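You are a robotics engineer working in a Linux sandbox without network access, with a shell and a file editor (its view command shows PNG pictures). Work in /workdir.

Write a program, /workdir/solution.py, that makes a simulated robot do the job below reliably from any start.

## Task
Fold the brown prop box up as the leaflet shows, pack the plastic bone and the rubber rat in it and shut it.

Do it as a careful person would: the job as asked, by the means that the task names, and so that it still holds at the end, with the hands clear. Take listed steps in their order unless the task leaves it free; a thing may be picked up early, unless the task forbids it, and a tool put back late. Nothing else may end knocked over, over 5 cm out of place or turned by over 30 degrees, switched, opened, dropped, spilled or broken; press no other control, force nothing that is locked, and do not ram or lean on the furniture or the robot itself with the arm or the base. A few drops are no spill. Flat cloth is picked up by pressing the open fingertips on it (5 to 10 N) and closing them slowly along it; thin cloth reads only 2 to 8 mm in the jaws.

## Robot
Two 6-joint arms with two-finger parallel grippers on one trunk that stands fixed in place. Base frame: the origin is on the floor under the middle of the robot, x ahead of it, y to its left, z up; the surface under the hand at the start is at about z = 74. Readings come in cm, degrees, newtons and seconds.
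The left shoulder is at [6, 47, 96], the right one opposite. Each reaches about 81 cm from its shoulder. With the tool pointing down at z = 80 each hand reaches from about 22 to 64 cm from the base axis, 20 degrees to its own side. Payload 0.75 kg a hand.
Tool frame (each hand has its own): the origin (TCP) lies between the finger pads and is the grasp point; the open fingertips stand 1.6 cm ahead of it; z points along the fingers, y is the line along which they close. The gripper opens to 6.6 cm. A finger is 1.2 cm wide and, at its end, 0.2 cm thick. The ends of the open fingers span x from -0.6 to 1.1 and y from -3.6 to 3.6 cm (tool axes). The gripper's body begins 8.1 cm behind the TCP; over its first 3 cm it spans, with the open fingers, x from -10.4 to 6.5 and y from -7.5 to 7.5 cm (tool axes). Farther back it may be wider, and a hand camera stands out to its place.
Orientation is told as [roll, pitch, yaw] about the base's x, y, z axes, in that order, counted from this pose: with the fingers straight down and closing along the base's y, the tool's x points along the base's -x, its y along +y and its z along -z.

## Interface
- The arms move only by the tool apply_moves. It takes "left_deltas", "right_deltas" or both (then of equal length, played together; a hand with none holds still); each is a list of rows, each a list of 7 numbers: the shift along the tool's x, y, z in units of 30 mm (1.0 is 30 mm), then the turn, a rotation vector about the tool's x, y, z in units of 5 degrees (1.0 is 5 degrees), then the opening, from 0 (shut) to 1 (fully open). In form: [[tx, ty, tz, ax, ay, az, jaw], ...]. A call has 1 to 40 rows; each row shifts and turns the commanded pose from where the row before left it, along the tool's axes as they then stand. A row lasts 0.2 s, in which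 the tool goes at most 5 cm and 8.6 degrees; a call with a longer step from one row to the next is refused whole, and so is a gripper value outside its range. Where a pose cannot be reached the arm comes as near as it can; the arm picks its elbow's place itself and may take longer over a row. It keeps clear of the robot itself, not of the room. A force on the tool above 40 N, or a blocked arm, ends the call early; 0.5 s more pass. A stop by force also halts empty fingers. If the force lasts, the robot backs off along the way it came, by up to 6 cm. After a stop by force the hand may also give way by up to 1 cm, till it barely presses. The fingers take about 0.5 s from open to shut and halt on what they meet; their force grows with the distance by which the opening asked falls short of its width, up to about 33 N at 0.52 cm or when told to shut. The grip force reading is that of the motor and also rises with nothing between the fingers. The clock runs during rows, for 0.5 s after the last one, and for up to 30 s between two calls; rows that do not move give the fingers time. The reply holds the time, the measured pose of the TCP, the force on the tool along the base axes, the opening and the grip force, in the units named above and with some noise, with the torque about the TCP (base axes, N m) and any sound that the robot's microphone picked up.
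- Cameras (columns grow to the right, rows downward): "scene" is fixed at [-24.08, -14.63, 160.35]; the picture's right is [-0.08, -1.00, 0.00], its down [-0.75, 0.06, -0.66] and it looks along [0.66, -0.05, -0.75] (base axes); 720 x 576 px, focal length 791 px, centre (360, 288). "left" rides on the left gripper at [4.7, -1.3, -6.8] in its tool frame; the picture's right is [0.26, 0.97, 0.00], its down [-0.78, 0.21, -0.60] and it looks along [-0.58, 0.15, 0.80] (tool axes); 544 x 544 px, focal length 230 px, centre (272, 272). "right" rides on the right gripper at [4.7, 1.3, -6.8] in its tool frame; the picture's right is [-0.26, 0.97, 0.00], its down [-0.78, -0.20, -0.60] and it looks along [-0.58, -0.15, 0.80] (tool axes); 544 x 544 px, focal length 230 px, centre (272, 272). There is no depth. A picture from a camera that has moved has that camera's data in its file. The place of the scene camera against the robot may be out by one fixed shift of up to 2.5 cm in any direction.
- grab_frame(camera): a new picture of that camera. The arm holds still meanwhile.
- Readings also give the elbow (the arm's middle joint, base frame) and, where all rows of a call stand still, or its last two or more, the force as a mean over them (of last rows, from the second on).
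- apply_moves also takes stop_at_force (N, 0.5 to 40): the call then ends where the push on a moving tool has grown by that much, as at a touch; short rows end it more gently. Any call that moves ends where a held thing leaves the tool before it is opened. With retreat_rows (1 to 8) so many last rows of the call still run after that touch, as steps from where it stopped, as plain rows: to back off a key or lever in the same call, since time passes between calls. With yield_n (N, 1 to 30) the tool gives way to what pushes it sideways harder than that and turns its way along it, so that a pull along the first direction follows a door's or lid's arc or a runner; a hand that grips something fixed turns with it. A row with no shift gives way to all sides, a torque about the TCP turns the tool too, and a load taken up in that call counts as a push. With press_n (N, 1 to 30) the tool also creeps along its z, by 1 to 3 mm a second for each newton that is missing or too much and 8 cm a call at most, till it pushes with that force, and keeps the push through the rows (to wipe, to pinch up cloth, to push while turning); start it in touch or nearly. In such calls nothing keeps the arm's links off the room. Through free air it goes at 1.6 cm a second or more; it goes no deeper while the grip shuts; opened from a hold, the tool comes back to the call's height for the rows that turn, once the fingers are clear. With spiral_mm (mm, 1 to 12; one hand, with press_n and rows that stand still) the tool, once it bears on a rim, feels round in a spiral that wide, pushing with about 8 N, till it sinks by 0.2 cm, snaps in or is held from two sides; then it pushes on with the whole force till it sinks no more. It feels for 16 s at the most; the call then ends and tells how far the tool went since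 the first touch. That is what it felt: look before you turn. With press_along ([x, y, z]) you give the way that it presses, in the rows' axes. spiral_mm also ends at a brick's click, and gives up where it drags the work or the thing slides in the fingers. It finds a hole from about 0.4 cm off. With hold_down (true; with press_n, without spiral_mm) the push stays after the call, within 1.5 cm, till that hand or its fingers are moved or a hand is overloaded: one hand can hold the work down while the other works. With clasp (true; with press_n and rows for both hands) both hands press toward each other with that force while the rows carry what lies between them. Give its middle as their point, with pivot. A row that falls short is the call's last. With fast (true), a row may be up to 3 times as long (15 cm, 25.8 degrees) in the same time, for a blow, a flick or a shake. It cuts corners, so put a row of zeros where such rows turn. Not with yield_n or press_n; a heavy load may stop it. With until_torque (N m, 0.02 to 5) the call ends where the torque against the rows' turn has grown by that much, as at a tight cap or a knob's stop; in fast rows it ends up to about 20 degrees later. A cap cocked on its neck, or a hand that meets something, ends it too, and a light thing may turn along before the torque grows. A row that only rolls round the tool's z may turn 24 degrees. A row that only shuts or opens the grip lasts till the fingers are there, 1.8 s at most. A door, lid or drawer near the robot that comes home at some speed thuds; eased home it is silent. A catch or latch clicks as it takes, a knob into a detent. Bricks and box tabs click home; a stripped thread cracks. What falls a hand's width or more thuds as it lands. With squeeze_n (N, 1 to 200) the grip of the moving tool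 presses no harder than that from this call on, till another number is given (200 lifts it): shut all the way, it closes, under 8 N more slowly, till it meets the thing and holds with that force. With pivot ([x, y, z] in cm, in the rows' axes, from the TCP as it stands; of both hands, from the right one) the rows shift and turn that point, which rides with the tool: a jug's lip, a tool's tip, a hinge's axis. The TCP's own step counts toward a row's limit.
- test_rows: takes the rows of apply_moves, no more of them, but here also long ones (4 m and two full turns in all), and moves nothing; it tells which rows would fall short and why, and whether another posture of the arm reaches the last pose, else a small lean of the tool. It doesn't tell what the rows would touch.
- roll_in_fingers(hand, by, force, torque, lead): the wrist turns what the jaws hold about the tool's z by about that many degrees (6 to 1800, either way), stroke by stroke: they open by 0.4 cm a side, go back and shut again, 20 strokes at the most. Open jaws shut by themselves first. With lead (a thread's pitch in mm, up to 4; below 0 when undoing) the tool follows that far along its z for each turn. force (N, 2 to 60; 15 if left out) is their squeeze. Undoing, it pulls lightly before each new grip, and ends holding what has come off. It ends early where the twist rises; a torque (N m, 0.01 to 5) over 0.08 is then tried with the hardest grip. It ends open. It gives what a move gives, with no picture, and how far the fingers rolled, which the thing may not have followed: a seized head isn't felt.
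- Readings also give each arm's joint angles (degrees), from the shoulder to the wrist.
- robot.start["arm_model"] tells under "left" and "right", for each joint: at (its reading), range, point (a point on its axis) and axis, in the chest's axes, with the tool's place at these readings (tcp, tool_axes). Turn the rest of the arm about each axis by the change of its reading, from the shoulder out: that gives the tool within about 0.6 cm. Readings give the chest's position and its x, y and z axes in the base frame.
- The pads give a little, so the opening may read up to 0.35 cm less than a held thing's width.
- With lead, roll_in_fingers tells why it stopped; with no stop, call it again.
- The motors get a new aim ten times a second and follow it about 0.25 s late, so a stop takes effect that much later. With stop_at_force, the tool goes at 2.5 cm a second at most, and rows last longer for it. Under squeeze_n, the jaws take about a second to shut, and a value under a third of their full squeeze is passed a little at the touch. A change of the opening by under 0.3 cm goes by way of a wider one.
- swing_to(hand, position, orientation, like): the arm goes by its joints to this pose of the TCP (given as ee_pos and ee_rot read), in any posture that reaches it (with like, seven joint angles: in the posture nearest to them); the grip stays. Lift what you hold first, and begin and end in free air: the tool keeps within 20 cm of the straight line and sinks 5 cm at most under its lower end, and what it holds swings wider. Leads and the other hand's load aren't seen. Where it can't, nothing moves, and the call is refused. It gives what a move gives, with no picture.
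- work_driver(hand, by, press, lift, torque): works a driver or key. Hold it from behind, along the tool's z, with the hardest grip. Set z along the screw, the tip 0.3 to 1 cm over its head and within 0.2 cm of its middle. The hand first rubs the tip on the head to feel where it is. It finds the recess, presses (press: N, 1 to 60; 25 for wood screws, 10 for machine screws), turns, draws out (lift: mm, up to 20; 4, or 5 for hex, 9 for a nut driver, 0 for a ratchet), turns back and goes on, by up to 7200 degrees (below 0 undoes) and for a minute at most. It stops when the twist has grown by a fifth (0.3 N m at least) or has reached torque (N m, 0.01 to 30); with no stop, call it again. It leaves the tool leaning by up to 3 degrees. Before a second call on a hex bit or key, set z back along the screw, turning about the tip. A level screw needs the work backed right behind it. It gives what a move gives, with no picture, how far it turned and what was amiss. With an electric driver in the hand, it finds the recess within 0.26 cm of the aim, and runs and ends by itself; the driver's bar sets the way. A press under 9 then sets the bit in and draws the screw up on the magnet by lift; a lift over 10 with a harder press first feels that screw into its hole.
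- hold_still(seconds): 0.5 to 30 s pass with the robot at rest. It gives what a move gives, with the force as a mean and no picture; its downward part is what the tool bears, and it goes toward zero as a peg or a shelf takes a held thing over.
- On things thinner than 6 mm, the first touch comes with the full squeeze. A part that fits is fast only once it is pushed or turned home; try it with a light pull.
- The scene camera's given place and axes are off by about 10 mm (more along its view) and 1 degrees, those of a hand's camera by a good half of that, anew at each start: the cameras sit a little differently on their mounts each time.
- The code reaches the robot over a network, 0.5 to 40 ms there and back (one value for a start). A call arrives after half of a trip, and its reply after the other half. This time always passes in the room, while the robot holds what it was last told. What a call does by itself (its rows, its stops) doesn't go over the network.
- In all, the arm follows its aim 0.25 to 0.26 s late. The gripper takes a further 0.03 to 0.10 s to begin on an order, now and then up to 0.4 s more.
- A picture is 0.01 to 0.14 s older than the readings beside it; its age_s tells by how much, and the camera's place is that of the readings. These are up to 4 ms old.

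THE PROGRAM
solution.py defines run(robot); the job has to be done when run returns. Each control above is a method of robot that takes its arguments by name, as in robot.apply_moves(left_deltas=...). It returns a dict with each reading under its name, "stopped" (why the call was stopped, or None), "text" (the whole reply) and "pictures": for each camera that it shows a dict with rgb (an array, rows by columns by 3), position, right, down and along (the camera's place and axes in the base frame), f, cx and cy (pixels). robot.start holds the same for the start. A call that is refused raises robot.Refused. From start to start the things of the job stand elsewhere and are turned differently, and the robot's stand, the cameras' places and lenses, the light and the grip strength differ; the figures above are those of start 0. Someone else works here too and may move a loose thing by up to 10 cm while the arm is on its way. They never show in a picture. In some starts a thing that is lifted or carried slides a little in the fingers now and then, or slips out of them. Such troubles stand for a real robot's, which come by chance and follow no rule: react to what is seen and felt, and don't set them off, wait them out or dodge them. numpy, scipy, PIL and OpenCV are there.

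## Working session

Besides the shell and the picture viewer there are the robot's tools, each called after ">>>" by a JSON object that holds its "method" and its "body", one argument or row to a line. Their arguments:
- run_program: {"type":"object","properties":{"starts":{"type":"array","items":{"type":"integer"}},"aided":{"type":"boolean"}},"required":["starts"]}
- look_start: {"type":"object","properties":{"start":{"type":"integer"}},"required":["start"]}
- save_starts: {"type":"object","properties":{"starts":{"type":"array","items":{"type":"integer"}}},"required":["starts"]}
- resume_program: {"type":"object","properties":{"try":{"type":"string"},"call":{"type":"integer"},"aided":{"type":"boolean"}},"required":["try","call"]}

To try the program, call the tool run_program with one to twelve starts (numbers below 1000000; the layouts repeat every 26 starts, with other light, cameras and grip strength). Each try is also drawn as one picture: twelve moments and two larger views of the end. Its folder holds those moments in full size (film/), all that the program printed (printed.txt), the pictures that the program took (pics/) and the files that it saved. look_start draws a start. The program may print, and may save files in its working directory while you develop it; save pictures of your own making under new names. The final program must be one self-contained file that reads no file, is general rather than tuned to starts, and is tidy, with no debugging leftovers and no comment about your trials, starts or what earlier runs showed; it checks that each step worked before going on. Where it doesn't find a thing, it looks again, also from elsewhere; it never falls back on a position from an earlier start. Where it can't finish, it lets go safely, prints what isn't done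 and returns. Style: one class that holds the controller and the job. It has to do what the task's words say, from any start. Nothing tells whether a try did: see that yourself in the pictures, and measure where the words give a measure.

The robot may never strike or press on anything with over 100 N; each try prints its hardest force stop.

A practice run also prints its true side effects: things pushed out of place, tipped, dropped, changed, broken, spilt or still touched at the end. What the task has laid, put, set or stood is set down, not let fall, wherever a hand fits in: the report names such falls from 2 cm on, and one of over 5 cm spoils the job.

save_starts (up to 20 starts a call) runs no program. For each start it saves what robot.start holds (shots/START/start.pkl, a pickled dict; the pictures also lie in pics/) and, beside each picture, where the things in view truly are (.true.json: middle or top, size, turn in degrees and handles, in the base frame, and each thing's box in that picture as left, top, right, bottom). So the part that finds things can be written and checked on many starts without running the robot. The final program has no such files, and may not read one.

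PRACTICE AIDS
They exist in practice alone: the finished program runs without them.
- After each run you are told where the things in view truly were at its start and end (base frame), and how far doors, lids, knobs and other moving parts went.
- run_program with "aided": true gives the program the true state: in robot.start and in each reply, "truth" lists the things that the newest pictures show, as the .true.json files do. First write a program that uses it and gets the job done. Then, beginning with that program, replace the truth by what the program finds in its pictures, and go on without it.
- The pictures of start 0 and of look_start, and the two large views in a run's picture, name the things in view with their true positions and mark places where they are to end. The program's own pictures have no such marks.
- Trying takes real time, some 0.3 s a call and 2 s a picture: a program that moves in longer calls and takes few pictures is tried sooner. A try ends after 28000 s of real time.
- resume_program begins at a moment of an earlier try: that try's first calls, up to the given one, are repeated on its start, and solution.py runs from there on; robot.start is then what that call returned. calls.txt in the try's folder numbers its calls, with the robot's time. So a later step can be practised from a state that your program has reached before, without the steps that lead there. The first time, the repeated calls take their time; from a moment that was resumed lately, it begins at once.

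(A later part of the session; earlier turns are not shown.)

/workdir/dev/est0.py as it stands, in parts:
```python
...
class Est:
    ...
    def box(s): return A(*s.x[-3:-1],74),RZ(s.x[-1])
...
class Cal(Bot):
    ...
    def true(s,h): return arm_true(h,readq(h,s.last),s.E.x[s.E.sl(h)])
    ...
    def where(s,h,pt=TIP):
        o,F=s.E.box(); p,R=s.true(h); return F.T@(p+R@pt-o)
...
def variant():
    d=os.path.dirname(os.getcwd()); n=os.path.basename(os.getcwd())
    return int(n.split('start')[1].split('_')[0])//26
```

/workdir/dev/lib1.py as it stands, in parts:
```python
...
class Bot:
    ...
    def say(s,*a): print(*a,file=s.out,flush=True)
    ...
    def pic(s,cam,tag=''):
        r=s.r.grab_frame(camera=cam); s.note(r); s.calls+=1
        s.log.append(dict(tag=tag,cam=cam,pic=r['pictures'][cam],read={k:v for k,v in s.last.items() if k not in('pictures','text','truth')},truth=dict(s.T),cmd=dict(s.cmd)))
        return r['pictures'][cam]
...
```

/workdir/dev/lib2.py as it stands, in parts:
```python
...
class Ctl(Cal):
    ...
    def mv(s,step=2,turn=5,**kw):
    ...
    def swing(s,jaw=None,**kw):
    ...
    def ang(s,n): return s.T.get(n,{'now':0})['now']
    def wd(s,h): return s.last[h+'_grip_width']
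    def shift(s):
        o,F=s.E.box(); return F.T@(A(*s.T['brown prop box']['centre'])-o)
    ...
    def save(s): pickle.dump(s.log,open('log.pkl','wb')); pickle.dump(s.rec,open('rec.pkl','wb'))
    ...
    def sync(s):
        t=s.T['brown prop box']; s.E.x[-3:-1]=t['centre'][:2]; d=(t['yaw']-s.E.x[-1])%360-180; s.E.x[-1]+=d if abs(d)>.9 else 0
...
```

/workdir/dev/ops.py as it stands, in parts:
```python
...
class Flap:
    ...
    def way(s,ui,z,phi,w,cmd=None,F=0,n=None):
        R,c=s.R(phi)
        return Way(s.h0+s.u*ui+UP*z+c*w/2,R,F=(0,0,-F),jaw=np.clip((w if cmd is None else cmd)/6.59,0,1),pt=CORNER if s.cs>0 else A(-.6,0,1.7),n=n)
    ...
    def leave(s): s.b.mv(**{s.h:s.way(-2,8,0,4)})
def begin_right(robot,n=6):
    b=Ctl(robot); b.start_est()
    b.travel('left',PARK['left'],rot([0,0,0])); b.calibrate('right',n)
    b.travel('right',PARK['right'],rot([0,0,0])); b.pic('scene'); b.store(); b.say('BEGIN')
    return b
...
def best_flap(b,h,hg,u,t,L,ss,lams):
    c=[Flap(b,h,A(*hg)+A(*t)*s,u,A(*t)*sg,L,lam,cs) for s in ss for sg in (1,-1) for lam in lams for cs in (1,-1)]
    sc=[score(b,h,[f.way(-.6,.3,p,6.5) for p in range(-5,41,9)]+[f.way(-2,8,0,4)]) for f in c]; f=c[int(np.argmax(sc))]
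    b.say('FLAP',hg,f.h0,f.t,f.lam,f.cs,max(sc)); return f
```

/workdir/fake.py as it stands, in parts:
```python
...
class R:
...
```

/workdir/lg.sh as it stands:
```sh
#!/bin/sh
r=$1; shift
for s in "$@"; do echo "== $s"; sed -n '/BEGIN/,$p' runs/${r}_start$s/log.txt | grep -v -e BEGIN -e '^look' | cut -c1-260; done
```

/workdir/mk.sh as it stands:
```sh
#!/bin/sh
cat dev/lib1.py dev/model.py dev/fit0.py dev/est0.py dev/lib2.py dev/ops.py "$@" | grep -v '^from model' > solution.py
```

View /workdir/v/maps.png

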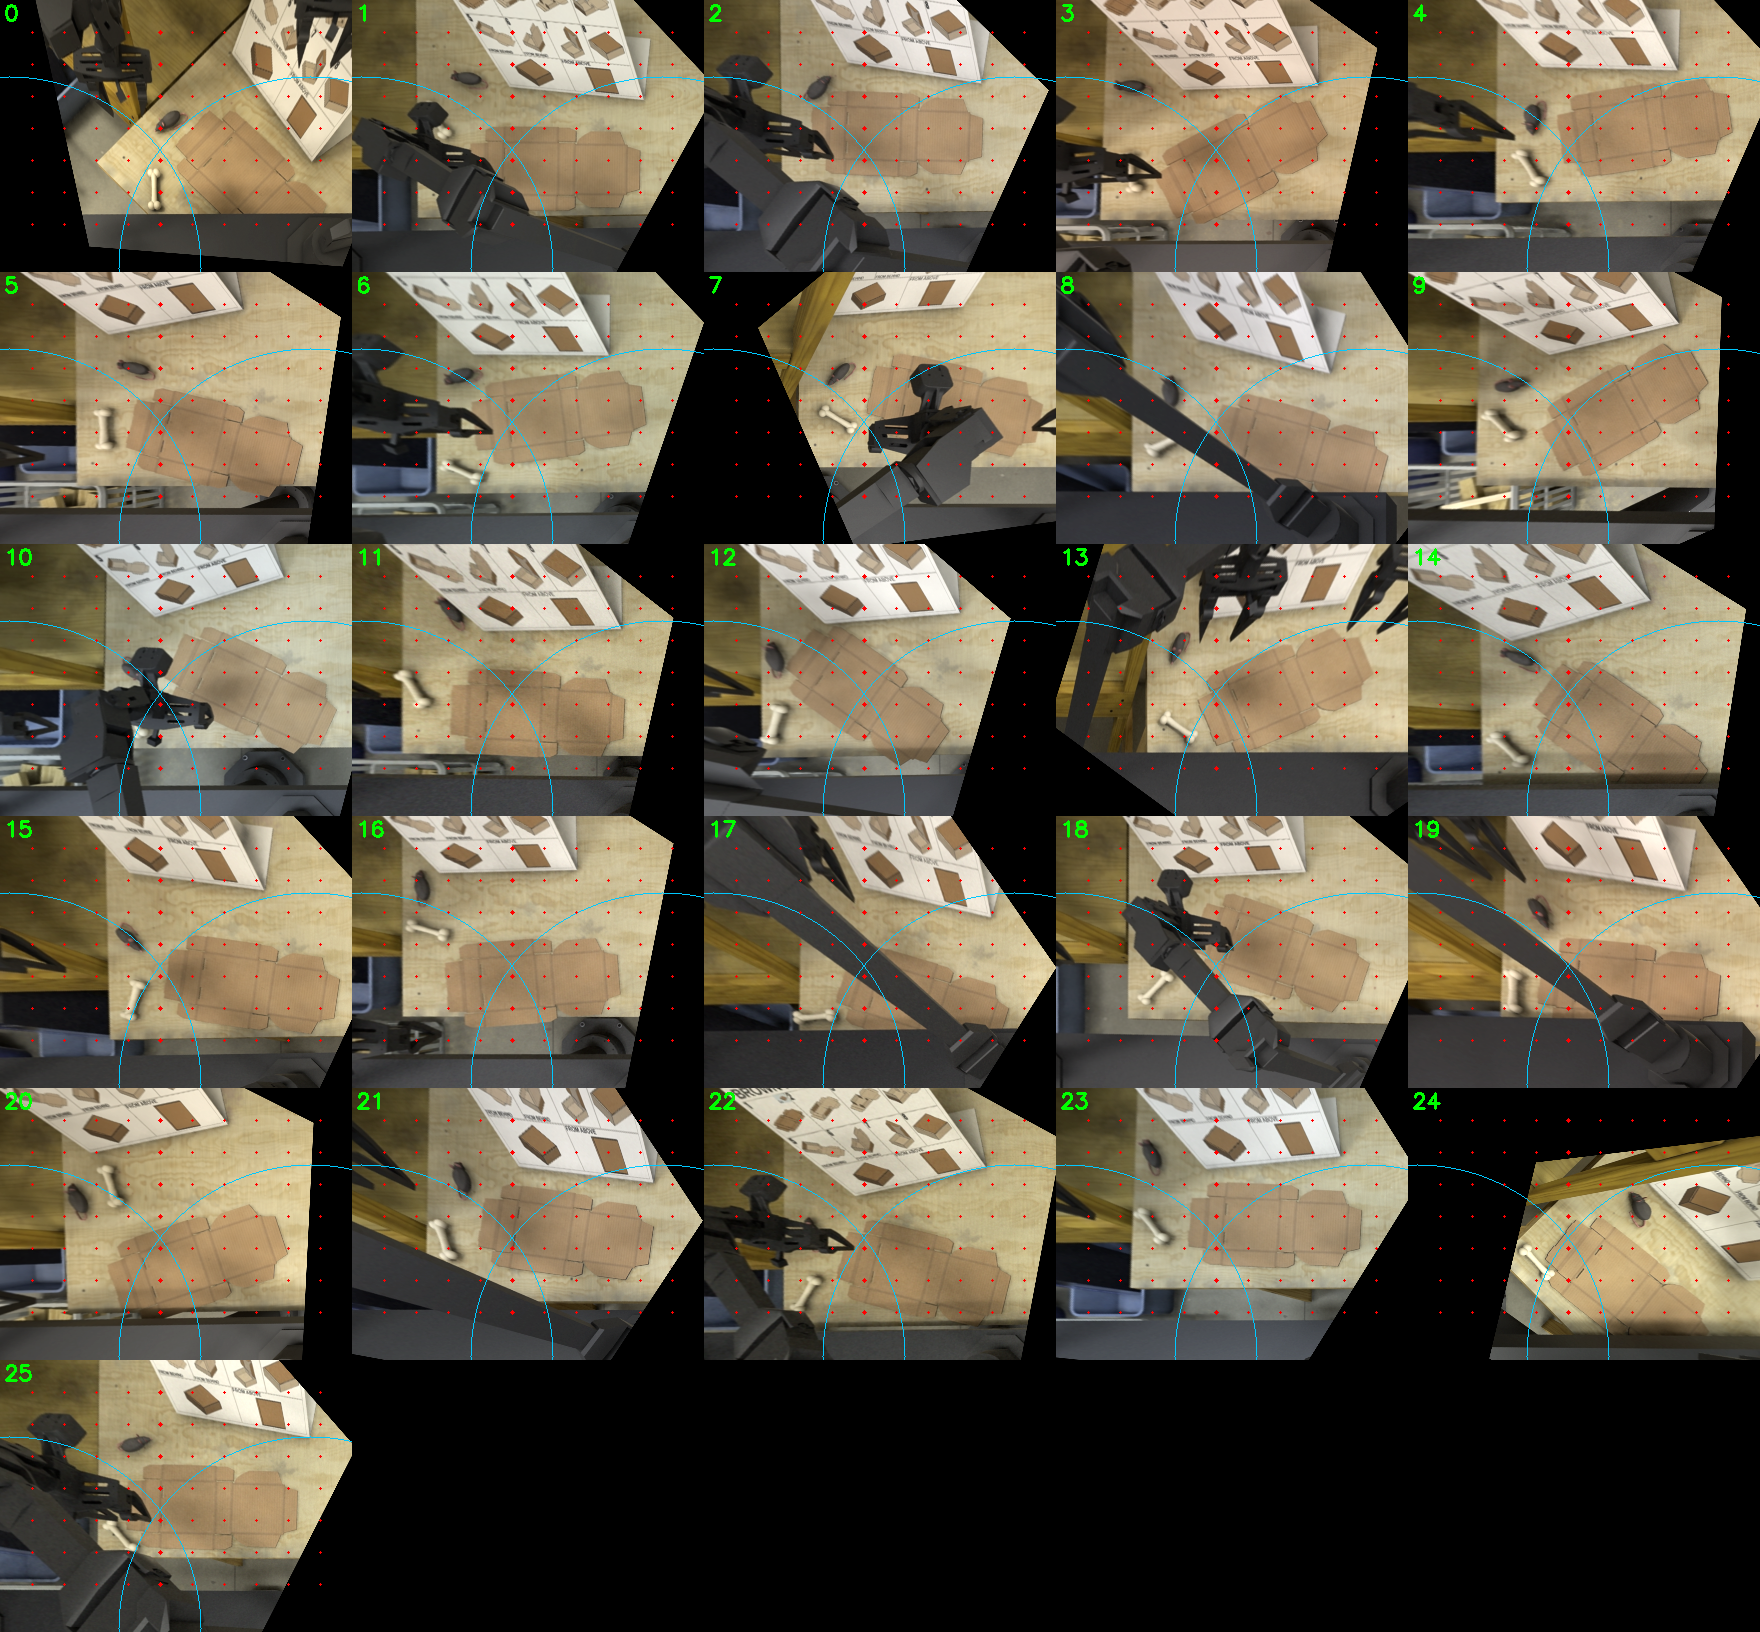

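```bash
cd /workdir; cat > dev/e11.py <<'E'
def trial(f,name,sq,F,p0,ui=-.6,pics=False,over=1.6,slow=1):
    b,h=f.b,f.h; mv=lambda w,**k:b.mv(**{h:w},**{'tag':'-',**k}); w0=f.L-ui; W=min(6.55,w0+.9); out=f'{name[:6]} N{sq} F{F} p{p0}:'
    def rec(t):
        o,Fb=b.E.box(); p,R=b.true(h); sy=np.sign((Fb.T@R[:,1])@f.u); w=b.wd(h); pi=b.where(h,b.pt[h]-[0,sy*w/2,0])-f.h0; po=b.where(h,b.pt[h]+[0,sy*w/2,0])-f.h0; sh=b.shift()@f.u; Fr=Fb.T@b.last[h+'_force']
        if pics: b.pic(h)
        return f" {t}[i{pi@f.u-sh:.2f},{pi[2]:.2f} o{po@f.u-sh-f.L:.2f},{po[2]:.2f} s{sh:.1f} F{Fr@f.u:.0f},{Fr[2]:.0f} a{b.ang(name):.0f}]"
    b.sync(); mv(f.way(ui,1.5,1,W)); mv([f.way(ui,.2,1,W,F=3,n=3),f.way(ui,.2,p0,W,F=F,n=4)]); out+=rec('p')
    mv([f.way(ui,.2,p0,w0,w0-over,F,n=1),f.way(ui,.2,p0,w0,w0-over,F,n=6)],squeeze_n=sq,step=9); out+=rec('b')
    mv([f.way(ui,.2,p0+3,w0,w0-over,F,n=6*slow)]); out+=rec('r')
    mv([f.way(ui,.2,p0+14,w0,w0-over,F,n=5)]); out+=rec('t'); a=b.ang(name)
    mv([f.way(ui,.3,p0+14,W,F=F,n=1),f.way(ui,.3,p0+14,W,F=F,n=1),f.way(ui,1.5,p0+14,W,n=3)])
    b.say(out)
def run(robot):
    b=begin_right(robot); v=variant(); lam=[0,25,12][v]
    for name,a in [('left side',((8.15,0),(1,0),(0,1),4.9,(-4,0))),('lid flap',((0,-29.84),(0,-1),(1,0),4.11,(0,)))]:
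        f=best_flap(b,'right',*a,(lam,)); b.swing(right=f.way(-.6,7,0,6.5),tag='-'); b.pic('right')
        for i,(sq,F,p0) in enumerate([(4,20,-2.5),(4,20,-1),(8,20,-2),(2,20,-2),(4,20,-4.5)]): trial(f,name,sq,F,p0,pics=i==0)
        f.leave()
    b.save()
E
./mk.sh dev/e11.py; for s in 15 41 67 ; do python3 fake.py $s 60 | grep -e FLAP -e reach -e OUT -e Error; done
```

```text
FLAP (8.15, 0) [8.15 0.   0.  ] [0. 1. 0.] 0 1 16.05005817848314
FLAP (0, -29.84) [  0.   -29.84   0.  ] [1. 0. 0.] 0 1 15.135643494011699
FLAP (8.15, 0) [ 8.15 -4.    0.  ] [-0. -1.  0.] 25 -1 11.844659273063911
FLAP (0, -29.84) [  0.   -29.84   0.  ] [-1. -0.  0.] 25 -1 32.22829558618929
FLAP (8.15, 0) [ 8.15 -4.    0.  ] [-0. -1.  0.] 12 -1 19.3377827418891
FLAP (0, -29.84) [  0.   -29.84   0.  ] [-1. -0.  0.] 12 -1 29.569870554451605
```

>>> {"method": "run_program", "body": {
  "starts": [15,41],
  "aided": true
}}

```text
start 15: the program ran to its end; ended at 169 s after 89 calls; force stops 0; side effects: none; picture: runs/014_start15/film.png
truly, at the start (base frame, cm): brown prop box middle [40.5, -20.6, 74.1], turned 171.0 degrees; plastic bone middle [35.2, 7.5, 75.2], turned -18.0 degrees; brown prop box inside top [40.4, -20.7, 74.3], turned 171.0 degrees; rubber rat middle [54.8, 8.9, 75.3], turned -136.0 degrees; brown prop box right side middle [30.0, -18.8, 74.1], turned to 0.0 degrees (shut 90.0, open 0.0); brown prop box right front ear middle [31.8, -7.7, 74.1], turned to -0.0 degrees (shut 90.0, open 0.0); brown prop box front wall middle [42.3, -9.6, 74.1], turned to -0.0 degrees (shut 90.0, open 0.0); brown prop box wall top middle [42.7, -6.8, 74.1], turned to -0.0 degrees (shut 90.0, open 0.0); brown prop box right back ear middle [28.2, -29.8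, 74.1], turned to 0.0 degrees (shut 90.0, open 0.0); brown prop box inner wall middle [43.2, -4.1, 74.1], turned to 0.0 degrees (shut 90.0, open 0.0); brown prop box back wall middle [38.6, -31.5, 74.1], turned to -0.0 degrees (shut 90.0, open 0.0); brown prop box left side middle [50.9, -22.3, 74.1], turned to 0.0 degrees (shut 90.0, open 0.0); brown prop box left front ear middle [52.8, -11.2, 74.1], turned to -0.0 degrees (shut 90.0, open 0.0); brown prop box left back ear middle [49.1, -33.2, 74.1], turned to 0.0 degrees (shut 90.0, open 0.0); brown prop box right lid wing middle [27.4, -40.8, 74.1], turned to 0.0 degrees (shut 90.0, open 0.0); brown prop box lid middle [36.9, -42.0, 74.1], turned to 0.0 degrees (shut 90.0, open 0.0)
truly, at the end (base frame, cm): brown prop box middle [39.2, -19.7, 74.2], turned 169.0 degrees; plastic bone middle [35.2, 7.5, 75.2], turned -18.0 degrees; brown prop box inside top [39.1, -19.9, 74.3], turned 169.0 degrees; rubber rat middle [54.8, 8.9, 75.3], turned -136.0 degrees; brown prop box lid flap middle [33.0, -50.9, 74.2], turned to 1.4 degrees (shut 90.0, open 0.0); brown prop box lid middle [34.9, -41.0, 74.1], turned to 0.0 degrees (shut 90.0, open 0.0); brown prop box left lid wing middle [44.3, -43.2, 74.2], turned to 0.4 degrees (shut 90.0, open 0.0); brown prop box right lid wing middle [25.4, -39.4, 74.2], turned to 0.6 degrees (shut 90.0, open 0.0); brown prop box back wall middle [37.0, -30.6, 74.2], turned to -0.0 degrees (shut 90.0, open 0.0); brown prop box left back ear middle [47.4, -32.6, 74.2], turned to 0.3 degrees (shut 90.0, open 0.0); brown prop box right back ear middle [26.6, -28.5, 74.2], turned to 0.2 degrees (shut 90.0, open 0.0); brown prop box right side middle [28.8, -17.6, 74.2], turned to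 0.1 degrees (shut 90.0, open 0.0); brown prop box front wall middle [41.3, -8.8, 74.2], turned to 0.0 degrees (shut 90.0, open 0.0); brown prop box right front ear middle [31.0, -6.6, 74.2], turned to 0.2 degrees (shut 90.0, open 0.0)
truly, parts that move: brown prop box right side turns from 90 (shut) to 0 (open) degrees: 0 at the start, 0 to 0.1 on the way, 0.1 at the end; brown prop box right front ear turns from 90 (shut) to 0 (open) degrees: -0 at the start, -0 to 0.3 on the way, 0.2 at the end; brown prop box front wall turns from 90 (shut) to 0 (open) degrees: -0 at the start, -0 to 0.5 on the way, 0 at the end; brown prop box wall top turns from 90 (shut) to 0 (open) degrees: -0 at the start, -0 to -0 on the way, -0 at the end; brown prop box right back ear turns from 90 (shut) to 0 (open) degrees: 0 at the start, 0 to 0.2 on the way, 0.2 at the end; brown prop box inner wall turns from 90 (shut) to 0 (open) degrees: 0 at the start, 0 to 0 on the way, -0 at the end; brown prop box back wall turns from 90 (shut) to 0 (open) degrees: -0 at the start, -0.2 to 0.1 on the way, -0 at the end; brown prop box left side turns from 90 (shut) to 0 (open) degrees: 0 at the start, 0 to 4 on the way, 0.2 at the end

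start 41: the program ran to its end; ended at 166 s after 89 calls; force stops 1, the hardest at 40 N; side effects: none; picture: runs/014_start41/film.png
truly, at the start (base frame, cm): brown prop box middle [40.5, -20.6, 74.1], turned 171.0 degrees; plastic bone middle [35.2, 7.5, 75.2], turned -18.0 degrees; brown prop box inside top [40.4, -20.7, 74.3], turned 171.0 degrees; rubber rat middle [54.8, 8.9, 75.3], turned -136.0 degrees; brown prop box left back ear middle [49.1, -33.2, 74.1], turned to 0.0 degrees (shut 90.0, open 0.0); brown prop box back wall middle [38.6, -31.5, 74.1], turned to -0.0 degrees (shut 90.0, open 0.0); brown prop box left side middle [50.9, -22.3, 74.1], turned to 0.0 degrees (shut 90.0, open 0.0); brown prop box left lid wing middle [46.3, -43.9, 74.1], turned to 0.0 degrees (shut 90.0, open 0.0); brown prop box lid middle [36.9, -42.0, 74.1], turned to 0.0 degrees (shut 90.0, open 0.0); brown prop box right back ear middle [28.2, -29.8, 74.1], turned to 0.0 degrees (shut 90.0, open 0.0); brown prop box right side middle [30.0, -18.8, 74.1], turned to 0.0 degrees (shut 90.0, open 0.0); brown prop box left front ear middle [52.8, -11.2, 74.1], turned to -0.0 degrees (shut 90.0, open 0.0); brown prop box right lid wing middle [27.4, -40.8, 74.1], turned to 0.0 degrees (shut 90.0, open 0.0); brown prop box front wall middle [42.3, -9.6, 74.1], turned to -0.0 degrees (shut 90.0, open 0.0); brown prop box lid flap middle [35.3, -52.0, 74.1], turned to 0.0 degrees (shut 90.0, open 0.0); brown prop box wall top middle [42.7, -6.8, 74.1], turned to -0.0 degrees (shut 90.0, open 0.0)
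truly, at the end (base frame, cm): brown prop box middle [38.0, -19.7, 74.2], turned 170.0 degrees; plastic bone middle [35.2, 7.5, 75.2], turned -18.0 degrees; brown prop box inside top [38.0, -19.9, 74.3], turned 170.0 degrees; rubber rat middle [54.8, 8.9, 75.3], turned -136.0 degrees; brown prop box lid flap middle [32.6, -51.1, 74.2], turned to 1.8 degrees (shut 90.0, open 0.0); brown prop box lid middle [34.3, -41.1, 74.1], turned to 0.0 degrees (shut 90.0, open 0.0); brown prop box right lid wing middle [24.8, -39.8, 74.2], turned to 0.9 degrees (shut 90.0, open 0.0); brown prop box left lid wing middle [43.7, -43.1, 74.2], turned to 0.2 degrees (shut 90.0, open 0.0); brown prop box back wall middle [36.1, -30.7, 74.2], turned to -0.0 degrees (shut 90.0, open 0.0); brown prop box right back ear middle [25.7, -28.8, 74.2], turned to 0.2 degrees (shut 90.0, open 0.0); brown prop box right side middle [27.5, -17.9, 74.2], turned to 0.2 degrees (shut 90.0, open 0.0); brown prop box left side middle [48.4, -21.5, 74.2], turned to 0.2 degrees (shut 90.0, open 0.0); brown prop box front wall middle [39.9, -8.8, 74.2], turned to 0.1 degrees (shut 90.0, open 0.0); brown prop box right front ear middle [29.4, -6.8, 74.2], turned to 0.2 degrees (shut 90.0, open 0.0)
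truly, parts that move: brown prop box left back ear turns from 90 (shut) to 0 (open) degrees: 0 at the start, 0 to 0.3 on the way, 0.3 at the end; brown prop box back wall turns from 90 (shut) to 0 (open) degrees: -0 at the start, -0.1 to 0.1 on the way, -0 at the end; brown prop box left side turns from 90 (shut) to 0 (open) degrees: 0 at the start, 0 to 3.8 on the way, 0.2 at the end; brown prop box left lid wing turns from 90 (shut) to 0 (open) degrees: 0 at the start, 0 to 0.2 on the way, 0.2 at the end; brown prop box lid turns from 90 (shut) to 0 (open) degrees: 0 at the start, -0.1 to 0.1 on the way, 0 at the end; brown prop box right back ear turns from 90 (shut) to 0 (open) degrees: 0 at the start, 0 to 0.2 on the way, 0.2 at the end; brown prop box right side turns from 90 (shut) to 0 (open) degrees: 0 at the start, 0 to 0.2 on the way, 0.2 at the end; brown prop box left front ear turns from 90 (shut) to 0 (open) degrees: -0 at the start, -0 to 0.4 on the way, 0.3 at the end
```

```bash
cd /workdir; ./lg.sh 014 15 41 | grep -v -e FLAP | cut -c1-250; ls runs/014_start15/pics/*.png
```

```text
== 15
left s N4 F20 p-2.5: p[i-0.78,0.17 o0.85,-0.13 s-0.0 F-16,22 a0] b[i-0.62,0.15 o0.01,-0.09 s0.1 F11,7 a0] r[i-0.64,0.18 o-0.00,0.24 s0.1 F17,8 a4] t[i-0.61,0.21 o-1.48,0.98 s0.2 F4,6 a0]
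left s N4 F20 p-1: p[i-0.65,0.15 o0.83,0.03 s0.0 F-11,24 a0] b[i-0.68,0.15 o-0.04,0.08 s0.0 F14,9 a0] r[i-0.67,0.16 o-1.51,0.28 s0.3 F7,11 a0] t[i-0.66,0.20 o-1.70,1.03 s0.3 F8,10 a0]
left s N8 F20 p-2: p[i-0.65,0.17 o0.90,-0.08 s0.0 F-12,22 a0] b[i-0.66,0.15 o-0.02,-0.03 s0.0 F8,7 a0] r[i-0.66,0.17 o-0.02,0.27 s0.0 F15,8 a4] t[i-0.67,0.19 o-1.73,0.96 s0.2 F5,8 a0]
left s N2 F20 p-2: p[i-0.64,0.15 o0.88,-0.07 s0.0 F-12,23 a0] b[i-0.65,0.14 o0.02,-0.04 s0.0 F10,8 a0] r[i-0.63,0.16 o0.05,0.29 s0.0 F15,8 a4] t[i-0.65,0.21 o-1.73,0.97 s0.2 F9,10 a0]
left s N4 F20 p-4.5: p[i-0.61,0.33 o0.74,-0.13 s0.1 F-20,27 a0] b[i0.08,0.20 o0.64,-0.11 s0.1 F16,5 a0] r[i0.22,0.13 o-0.02,0.06 s-0.1 F16,7 a1] t[i0.26,0.19 o-0.91,0.77 s-0.2 F14,7 a0]
#52  r (8.3,0.0,8.2) e(0.1,0.0,0.2) F(-2,0,-7) w4.2 |  B(-1.2,-0.2)0 
lid fl N4 F20 p-2.5: p[i-0.77,0.20 o0.78,-0.04 s0.0 F-0,30 a0] b[i-0.77,0.20 o-0.35,-0.02 s0.1 F0,13 a0] r[i-0.75,0.21 o-0.33,0.24 s0.1 F0,6 a4] t[i-0.68,0.27 o-1.62,0.89 s0.4 F-4,28 a1]
lid fl N4 F20 p-1: p[i-0.56,0.22 o0.93,0.11 s0.0 F0,27 a1] b[i-0.57,0.21 o-0.39,0.12 s0.0 F1,21 a1] r[i-0.55,0.24 o-0.37,0.37 s0.0 F-2,2 a2] t[i-0.52,0.28 o-1.68,0.94 s0.5 F0,20 a1]
lid fl N8 F20 p-2: p[i-0.60,0.23 o0.90,0.03 s0.0 F1,32 a1] b[i-0.67,0.21 o-0.41,0.05 s0.1 F1,21 a1] r[i-0.66,0.24 o-0.42,0.30 s0.1 F-1,6 a5] t[i-0.52,0.24 o-0.42,1.11 s0.1 F2,30 a16]
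lid fl N2 F20 p-2: p[i-0.55,0.23 o0.92,0.03 s0.0 F0,28 a1] b[i-0.49,0.23 o-0.36,0.07 s-0.0 F-2,13 a2] r[i-0.45,0.22 o-0.32,0.27 s-0.0 F-2,5 a5] t[i-0.38,0.27 o-1.37,0.91 s0.3 F-2,22 a3]
#87 - r (-0.2,-31.3,0.4) e(-0.2,0.4,-0.2) F(3,2,4) w3.1 | rlw=1 lf=1 B(0.0,0.1)0 stopped in row 8 (right hand): the held thing left the tool; the commanded pose is now the measured one
lid fl N4 F20 p-4.5: p[i-0.49,0.38 o0.94,-0.04 s0.0 F-0,28 a3] b[i-0.11,0.33 o0.92,-0.02 s0.0 F11,9 a3] r[i-0.10,0.21 o-0.35,0.11 s-0.2 F0,5 a1] t[i-0.05,0.22 o-1.02,0.55 s-0.1 F-2,4 a1]
#89  r (-0.1,-29.9,7.9) e(-0.1,0.0,-0.1) F(-1,1,-10) w4.0 | rlw=1 lf=1 B(0.0,0.6)0 
== 41
left s N4 F20 p-2.5: p[i-0.48,0.05 o1.18,-0.23 s-0.1 F-14,22 a0] b[i-0.48,-0.00 o0.01,-0.23 s0.0 F16,8 a0] r[i-0.05,0.05 o-0.01,0.13 s-0.1 F13,7 a3] t[i0.09,0.07 o-1.04,0.79 s-0.1 F11,6 a1]
left s N4 F20 p-1: p[i-0.49,-0.00 o1.00,-0.14 s0.0 F-9,23 a1] b[i0.09,0.04 o-0.01,-0.02 s-0.2 F14,7 a1] r[i0.08,0.03 o-0.53,0.17 s-0.1 F4,9 a1] t[i0.13,0.06 o-1.05,0.88 s-0.0 F14,6 a1]
left s N8 F20 p-2: p[i-0.54,0.01 o0.98,-0.25 s0.0 F-12,23 a1] b[i-0.58,0.04 o-0.05,-0.15 s0.1 F14,7 a1] r[i-0.59,0.01 o-0.06,0.08 s0.1 F15,9 a4] t[i-0.45,0.06 o-1.41,0.85 s0.2 F8,8 a0]
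left s N2 F20 p-2: p[i-0.64,0.06 o0.91,-0.20 s0.0 F-12,24 a0] b[i-0.67,0.03 o-0.06,-0.18 s0.1 F12,7 a0] r[i-0.65,0.05 o-0.03,0.11 s0.1 F14,8 a2] t[i-0.56,0.04 o-1.72,0.76 s0.3 F7,9 a1]
left s N4 F20 p-4.5: p[i-0.46,0.15 o0.99,-0.21 s-0.0 F-16,25 a1] b[i-0.08,0.10 o0.68,-0.19 s-0.0 F20,5 a1] r[i-0.07,0.01 o0.10,-0.08 s0.0 F17,7 a3] t[i-0.09,0.05 o-1.13,0.66 s0.0 F10,9 a0]
#52  r (8.2,-3.8,8.2) e(0.1,0.2,0.2) F(4,5,-6) w4.0 |  B(-0.7,-0.1)0 
lid fl N4 F20 p-2.5: p[i-0.76,0.06 o0.68,-0.19 s0.0 F-3,29 a0] b[i-0.79,0.05 o-0.43,-0.16 s0.2 F1,14 a0] r[i-0.75,0.08 o-0.39,0.09 s0.2 F0,4 a4] t[i-0.69,0.07 o-1.73,0.63 s0.3 F-3,23 a1]
lid fl N4 F20 p-1: p[i-0.66,0.07 o0.83,-0.06 s0.0 F-1,26 a1] b[i-0.64,0.03 o-0.32,-0.10 s0.0 F0,23 a1] r[i-0.64,0.09 o-0.31,0.19 s0.0 F-0,4 a5] t[i-0.60,0.09 o-1.63,0.74 s0.2 F-2,20 a1]
#76 - r (0.2,-31.7,0.7) e(0.2,0.2,-1.4) F(-6,-2,2) w5.3 | rlw=1 lf=1 B(0.1,0.1)0 stopped in row 3 (right hand): the force on the tool passed its limit at 40 N (the readings are from after the stop); th
lid fl N8 F20 p-2: p[i-0.65,0.04 o0.87,-0.18 s0.0 F-0,27 a1] b[i-0.74,0.06 o-0.41,-0.14 s0.1 F0,17 a1] r[i-0.67,0.07 o-0.37,0.10 s0.1 F-0,4 a4] t[i-0.56,0.10 o-0.41,0.96 s0.1 F4,23 a16]
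lid fl N2 F20 p-2: p[i-0.61,0.05 o0.85,-0.19 s0.0 F-1,31 a1] b[i-0.53,0.05 o-0.29,-0.15 s-0.0 F2,23 a1] r[i-0.52,0.03 o-0.31,0.05 s-0.0 F-0,8 a4] t[i-0.52,0.08 o-1.49,0.70 s0.2 F-5,24 a2]
lid fl N4 F20 p-4.5: p[i-0.63,0.13 o0.80,-0.21 s0.1 F-2,34 a2] b[i-0.21,0.14 o0.77,-0.16 s0.1 F9,12 a2] r[i-0.26,0.08 o-0.38,-0.03 s0.1 F2,4 a3] t[i-0.20,0.06 o-0.40,0.68 s0.1 F6,24 a13]
#89  r (0.1,-29.8,7.9) e(0.1,0.1,-0.1) F(0,1,-10) w4.0 | rlw=1 lf=2 B(0.0,0.4)0 
runs/014_start15/pics/000_left.png
runs/014_start15/pics/000_right.png
runs/014_start15/pics/000_scene.png
runs/014_start15/pics/004_right.png
runs/014_start15/pics/006_right.png
runs/014_start15/pics/009_right.png
runs/014_start15/pics/011_right.png
runs/014_start15/pics/014_right.png
runs/014_start15/pics/016_right.png
runs/014_start15/pics/019_scene.png
runs/014_start15/pics/021_right.png
runs/014_start15/pics/025_right.png
runs/014_start15/pics/027_right.png
runs/014_start15/pics/029_right.png
runs/014_start15/pics/032_right.png
runs/014_start15/pics/069_right.png
runs/014_start15/pics/072_right.png
runs/014_start15/pics/075_right.png
runs/014_start15/pics/077_right.png
runs/014_start15/pics/079_right.png
```

```bash
cd /workdir; python3 -c "
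import cv2,numpy as np
g=lambda i:(255*(i/255.)**.7).astype(np.uint8)
rows=[]
for s,ns in ((15,('025','027','029','032')),(15,('072','075','077','079'))):
    rows.append(np.hstack([cv2.resize(g(cv2.imread(f'runs/014_start{s}/pics/{n}_right.png'))[150:290,270:370],None,fx=4,fy=4,interpolation=cv2.INTER_CUBIC) for n in ns]))
cv2.imwrite('v/a.png',np.vstack(rows))"; sed -n 20,34p runs/014_start15/calls.txt | cut -c1-200
```

```text
20 31.8 s grab_frame
21 34.2 s apply_moves
22 34.2 s grab_frame
23 36.2 s apply_moves
24 36.2 s grab_frame
25 38.6 s apply_moves
26 38.6 s grab_frame
27 41.2 s apply_moves
28 42.8 s apply_moves
29 45.3 s apply_moves
30 47.7 s apply_moves
31 49.6 s apply_moves
32 51.4 s apply_moves
33 54.0 s apply_moves
34 55.5 s apply_moves
```

View /workdir/v/a.png

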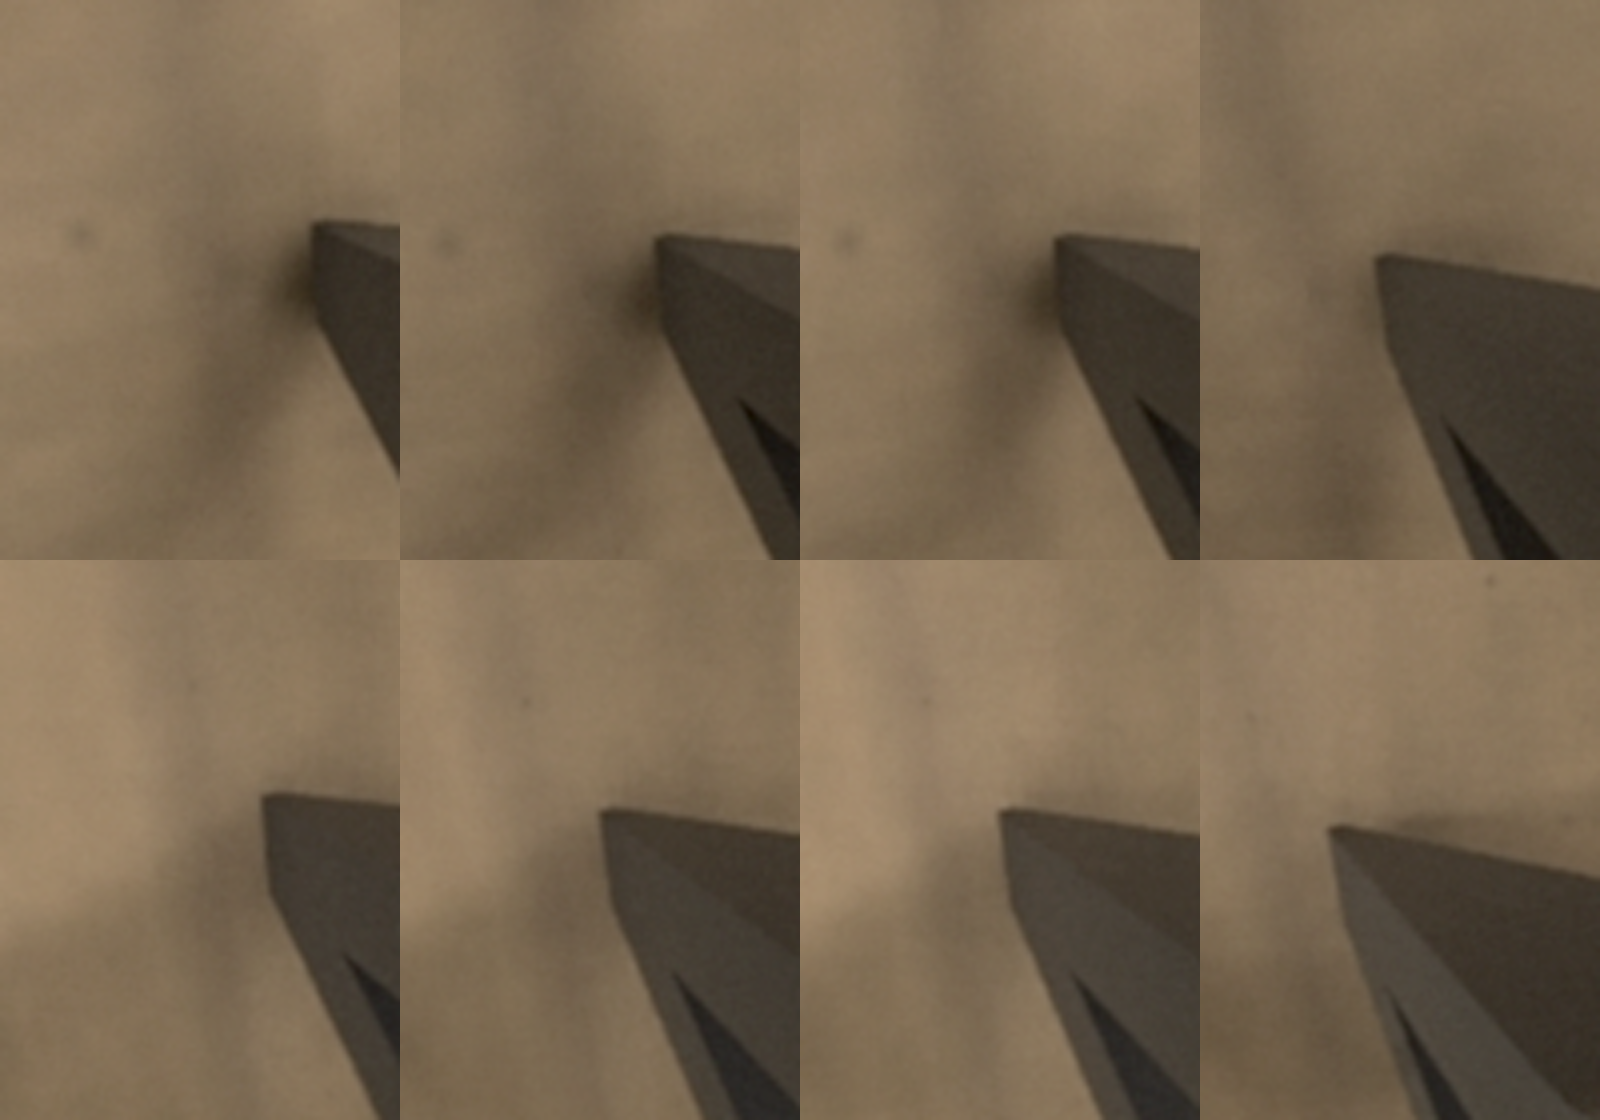

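```bash
cd /workdir; python3 -c "
import cv2,numpy as np
g=lambda i:(255*(i/255.)**.7).astype(np.uint8)
rows=[]
for s,ns in ((15,('025','027','029','032')),(15,('072','075','077','079'))):
    rows.append(np.hstack([cv2.resize(g(cv2.imread(f'runs/014_start{s}/pics/{n}_right.png'))[215:305,150:240],None,fx=3.5,fy=3.5,interpolation=cv2.INTER_CUBIC) for n in ns]))
cv2.imwrite('v/a.png',np.vstack(rows))"
```

```text
(no output)
```

View /workdir/v/a.png

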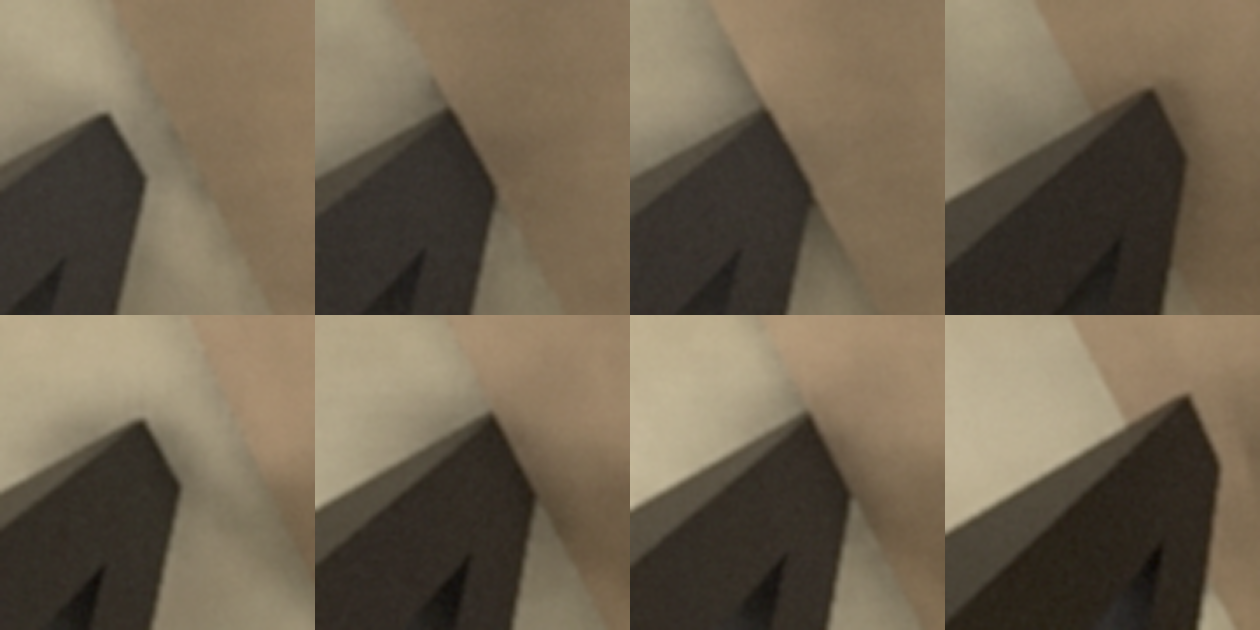

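```bash
cd /workdir; cat > dev/e12.py <<'E'
def trial(f,name,sq,F,p0,n,ui=-.6,over=1.6):
    b,h=f.b,f.h; mv=lambda w,**k:b.mv(**{h:w},**{'tag':'-',**k}); w0=f.L-ui; W=min(6.55,w0+.9); out=f'{name[:6]} N{sq} F{F} n{n}:'
    b.sync(); mv(f.way(ui,1.5,1,W)); mv([f.way(ui,.2,1,W,F=3,n=3),f.way(ui,.2,p0,W,F=F,n=4)])
    mv([f.way(ui,.2,p0,w0,w0-over,F,n=1),f.way(ui,.2,p0,w0,w0-over,F,n=6)],squeeze_n=sq,step=9); out+=f" g{b.last[h+'_grip_force']} w{b.wd(h)}"
    for d in range(2,15,2):
        r=mv([f.way(ui,.2,p0+d,w0,w0-over,F,n=n)]); out+=f" {b.ang(name)}"
        if b.wd(h)<w0-over+.3: break
        g=f"g{b.last[h+'_grip_force']} w{b.wd(h)}"
    mv([f.way(ui,.3,p0+d,W,F=F,n=1),f.way(ui,.3,p0+d,W,F=F,n=1),f.way(ui,1.5,p0+d,W,n=3)])
    b.say(out,g if d>2 else '','->',b.ang(name))
def run(robot):
    b=begin_right(robot); v=variant(); lam=[0,25,12][v]
    for name,a in [('left side',((8.15,0),(1,0),(0,1),4.9,(-4,0))),('lid flap',((0,-29.6),(0,-1),(1,0),4.0,(0,)))]:
        f=best_flap(b,'right',*a,(lam,)); b.swing(right=f.way(-.6,7,0,6.5),tag='-'); b.pic('right')
        for sq,n in [(2,4),(4,4),(8,4),(8,1),(12,4),(12,1),(18,4),(30,2)]: trial(f,name,sq,22,-2.3,n)
        f.leave()
    b.save()
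E
./mk.sh dev/e12.py; for s in 15 41 ; do python3 fake.py $s 60 | grep -e reach -e OUT -e Error; done
```

```text
(no output)
```

>>> {"method": "run_program", "body": {
  "starts": [15,41],
  "aided": true
}}

```text
start 15: the program ran to its end; ended at 320 s after 178 calls; force stops 2, the hardest at 41 N; side effects: none; picture: runs/015_start15/film.png
truly, at the start (base frame, cm): brown prop box middle [40.5, -20.6, 74.1], turned 171.0 degrees; plastic bone middle [35.2, 7.5, 75.2], turned -18.0 degrees; brown prop box inside top [40.4, -20.7, 74.3], turned 171.0 degrees; rubber rat middle [54.8, 8.9, 75.3], turned -136.0 degrees; brown prop box right side middle [30.0, -18.8, 74.1], turned to 0.0 degrees (shut 90.0, open 0.0); brown prop box right front ear middle [31.8, -7.7, 74.1], turned to -0.0 degrees (shut 90.0, open 0.0); brown prop box front wall middle [42.3, -9.6, 74.1], turned to -0.0 degrees (shut 90.0, open 0.0); brown prop box wall top middle [42.7, -6.8, 74.1], turned to -0.0 degrees (shut 90.0, open 0.0); brown prop box right back ear middle [28.2, -29.8, 74.1], turned to 0.0 degrees (shut 90.0, open 0.0); brown prop box inner wall middle [43.2, -4.1, 74.1], turned to 0.0 degrees (shut 90.0, open 0.0); brown prop box back wall middle [38.6, -31.5, 74.1], turned to -0.0 degrees (shut 90.0, open 0.0); brown prop box left side middle [50.9, -22.3, 74.1], turned to 0.0 degrees (shut 90.0, open 0.0); brown prop box left front ear middle [52.8, -11.2, 74.1], turned to -0.0 degrees (shut 90.0, open 0.0); brown prop box left back ear middle [49.1, -33.2, 74.1], turned to 0.0 degrees (shut 90.0, open 0.0); brown prop box right lid wing middle [27.4, -40.8, 74.1], turned to 0.0 degrees (shut 90.0, open 0.0); brown prop box lid middle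 [36.9, -42.0, 74.1], turned to 0.0 degrees (shut 90.0, open 0.0)
truly, at the end (base frame, cm): brown prop box middle [37.1, -16.7, 74.1], turned 168.0 degrees; plastic bone middle [35.2, 7.5, 75.2], turned -18.0 degrees; brown prop box inside top [37.1, -16.9, 74.3], turned 168.0 degrees; rubber rat middle [54.8, 8.9, 75.3], turned -136.0 degrees; brown prop box lid flap middle [30.3, -47.8, 74.3], turned to 3.8 degrees (shut 90.0, open 0.0); brown prop box lid middle [32.5, -37.9, 74.2], turned to -0.1 degrees (shut 90.0, open 0.0); brown prop box left lid wing middle [41.8, -40.3, 74.2], turned to 0.4 degrees (shut 90.0, open 0.0); brown prop box right lid wing middle [23.0, -36.2, 74.2], turned to 0.0 degrees (shut 90.0, open 0.0); brown prop box back wall middle [34.7, -27.6, 74.2], turned to 0.0 degrees (shut 90.0, open 0.0); brown prop box left back ear middle [45.1, -29.8, 74.2], turned to 0.4 degrees (shut 90.0, open 0.0); brown prop box right back ear middle [24.4, -25.3, 74.2], turned to 0.1 degrees (shut 90.0, open 0.0); brown prop box left side middle [47.5, -18.9, 74.2], turned to 0.1 degrees (shut 90.0, open 0.0); brown prop box right side middle [26.7, -14.4, 74.2], turned to 0.1 degrees (shut 90.0, open 0.0); brown prop box front wall middle [39.5, -5.8, 74.2], turned to 0.2 degrees (shut 90.0, open 0.0); brown prop box left front ear middle [49.9, -8.0, 74.2], turned to 0.5 degrees (shut 90.0, open 0.0)
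truly, parts that move: brown prop box right side turns from 90 (shut) to 0 (open) degrees: 0 at the start, 0 to 0.1 on the way, 0.1 at the end; brown prop box right front ear turns from 90 (shut) to 0 (open) degrees: -0 at the start, -0 to 0.4 on the way, 0.3 at the end; brown prop box front wall turns from 90 (shut) to 0 (open) degrees: -0 at the start, -0 to 0.9 on the way, 0.2 at the end; brown prop box wall top turns from 90 (shut) to 0 (open) degrees: -0 at the start, -0.1 to -0 on the way, -0.1 at the end; brown prop box right back ear turns from 90 (shut) to 0 (open) degrees: 0 at the start, 0 to 0.3 on the way, 0.1 at the end; brown prop box inner wall turns from 90 (shut) to 0 (open) degrees: 0 at the start, -0.1 to 0 on the way, -0.1 at the end; brown prop box back wall turns from 90 (shut) to 0 (open) degrees: -0 at the start, -0.1 to 0.2 on the way, 0 at the end; brown prop box left side turns from 90 (shut) to 0 (open) degrees: 0 at the start, 0 to 14.4 on the way, 0.1 at the end

start 41: the program ran to its end; ended at 298 s after 170 calls; force stops 1, the hardest at 43 N; side effects: none; picture: runs/015_start41/film.png
truly, at the start (base frame, cm): brown prop box middle [40.5, -20.6, 74.1], turned 171.0 degrees; plastic bone middle [35.2, 7.5, 75.2], turned -18.0 degrees; brown prop box inside top [40.4, -20.7, 74.3], turned 171.0 degrees; rubber rat middle [54.8, 8.9, 75.3], turned -136.0 degrees; brown prop box left back ear middle [49.1, -33.2, 74.1], turned to 0.0 degrees (shut 90.0, open 0.0); brown prop box back wall middle [38.6, -31.5, 74.1], turned to -0.0 degrees (shut 90.0, open 0.0); brown prop box left side middle [50.9, -22.3, 74.1], turned to 0.0 degrees (shut 90.0, open 0.0); brown prop box left lid wing middle [46.3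, -43.9, 74.1], turned to 0.0 degrees (shut 90.0, open 0.0); brown prop box lid middle [36.9, -42.0, 74.1], turned to 0.0 degrees (shut 90.0, open 0.0); brown prop box right back ear middle [28.2, -29.8, 74.1], turned to 0.0 degrees (shut 90.0, open 0.0); brown prop box right side middle [30.0, -18.8, 74.1], turned to 0.0 degrees (shut 90.0, open 0.0); brown prop box left front ear middle [52.8, -11.2, 74.1], turned to -0.0 degrees (shut 90.0, open 0.0); brown prop box right lid wing middle [27.4, -40.8, 74.1], turned to 0.0 degrees (shut 90.0, open 0.0); brown prop box front wall middle [42.3, -9.6, 74.1], turned to -0.0 degrees (shut 90.0, open 0.0); brown prop box lid flap middle [35.3, -52.0, 74.1], turned to 0.0 degrees (shut 90.0, open 0.0); brown prop box wall top middle [42.7, -6.8, 74.1], turned to -0.0 degrees (shut 90.0, open 0.0)
truly, at the end (base frame, cm): brown prop box middle [35.5, -15.6, 74.1], turned 169.0 degrees; plastic bone middle [35.2, 7.5, 75.2], turned -18.0 degrees; brown prop box inside top [35.4, -15.7, 74.3], turned 169.0 degrees; rubber rat middle [54.8, 8.9, 75.3], turned -136.0 degrees; brown prop box lid flap middle [29.5, -46.9, 74.3], turned to 2.9 degrees (shut 90.0, open 0.0); brown prop box lid middle [31.4, -36.9, 74.2], turned to -0.1 degrees (shut 90.0, open 0.0); brown prop box right lid wing middle [21.9, -35.5, 74.2], turned to -0.0 degrees (shut 90.0, open 0.0); brown prop box left lid wing middle [40.8, -39.0, 74.2], turned to 0.4 degrees (shut 90.0, open 0.0); brown prop box back wall middle [33.4, -26.5, 74.2], turned to 0.1 degrees (shut 90.0, open 0.0); brown prop box right back ear middle [23.0, -24.5, 74.2], turned to 0.5 degrees (shut 90.0, open 0.0); brown prop box right side middle [25.0, -13.6, 74.2], turned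 to 0.1 degrees (shut 90.0, open 0.0); brown prop box left side middle [45.9, -17.6, 74.2], turned to 0.1 degrees (shut 90.0, open 0.0); brown prop box front wall middle [37.5, -4.6, 74.2], turned to 0.1 degrees (shut 90.0, open 0.0); brown prop box inner wall middle [38.5, 0.8, 74.2], turned to -0.0 degrees (shut 90.0, open 0.0); brown prop box right front ear middle [27.1, -2.6, 74.2], turned to 0.2 degrees (shut 90.0, open 0.0)
truly, parts that move: brown prop box left back ear turns from 90 (shut) to 0 (open) degrees: 0 at the start, 0 to 0.5 on the way, 0.3 at the end; brown prop box back wall turns from 90 (shut) to 0 (open) degrees: -0 at the start, -0.2 to 0.2 on the way, 0.1 at the end; brown prop box left side turns from 90 (shut) to 0 (open) degrees: 0 at the start, 0 to 14.4 on the way, 0.1 at the end; brown prop box left lid wing turns from 90 (shut) to 0 (open) degrees: 0 at the start, 0 to 0.4 on the way, 0.4 at the end; brown prop box lid turns from 90 (shut) to 0 (open) degrees: 0 at the start, -0.2 to 0.1 on the way, -0.1 at the end; brown prop box right back ear turns from 90 (shut) to 0 (open) degrees: 0 at the start, 0 to 0.7 on the way, 0.5 at the end; brown prop box right side turns from 90 (shut) to 0 (open) degrees: 0 at the start, 0 to 0.1 on the way, 0.1 at the end; brown prop box left front ear turns from 90 (shut) to 0 (open) degrees: -0 at the start, -0 to 0.8 on the way, 0.3 at the end
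```

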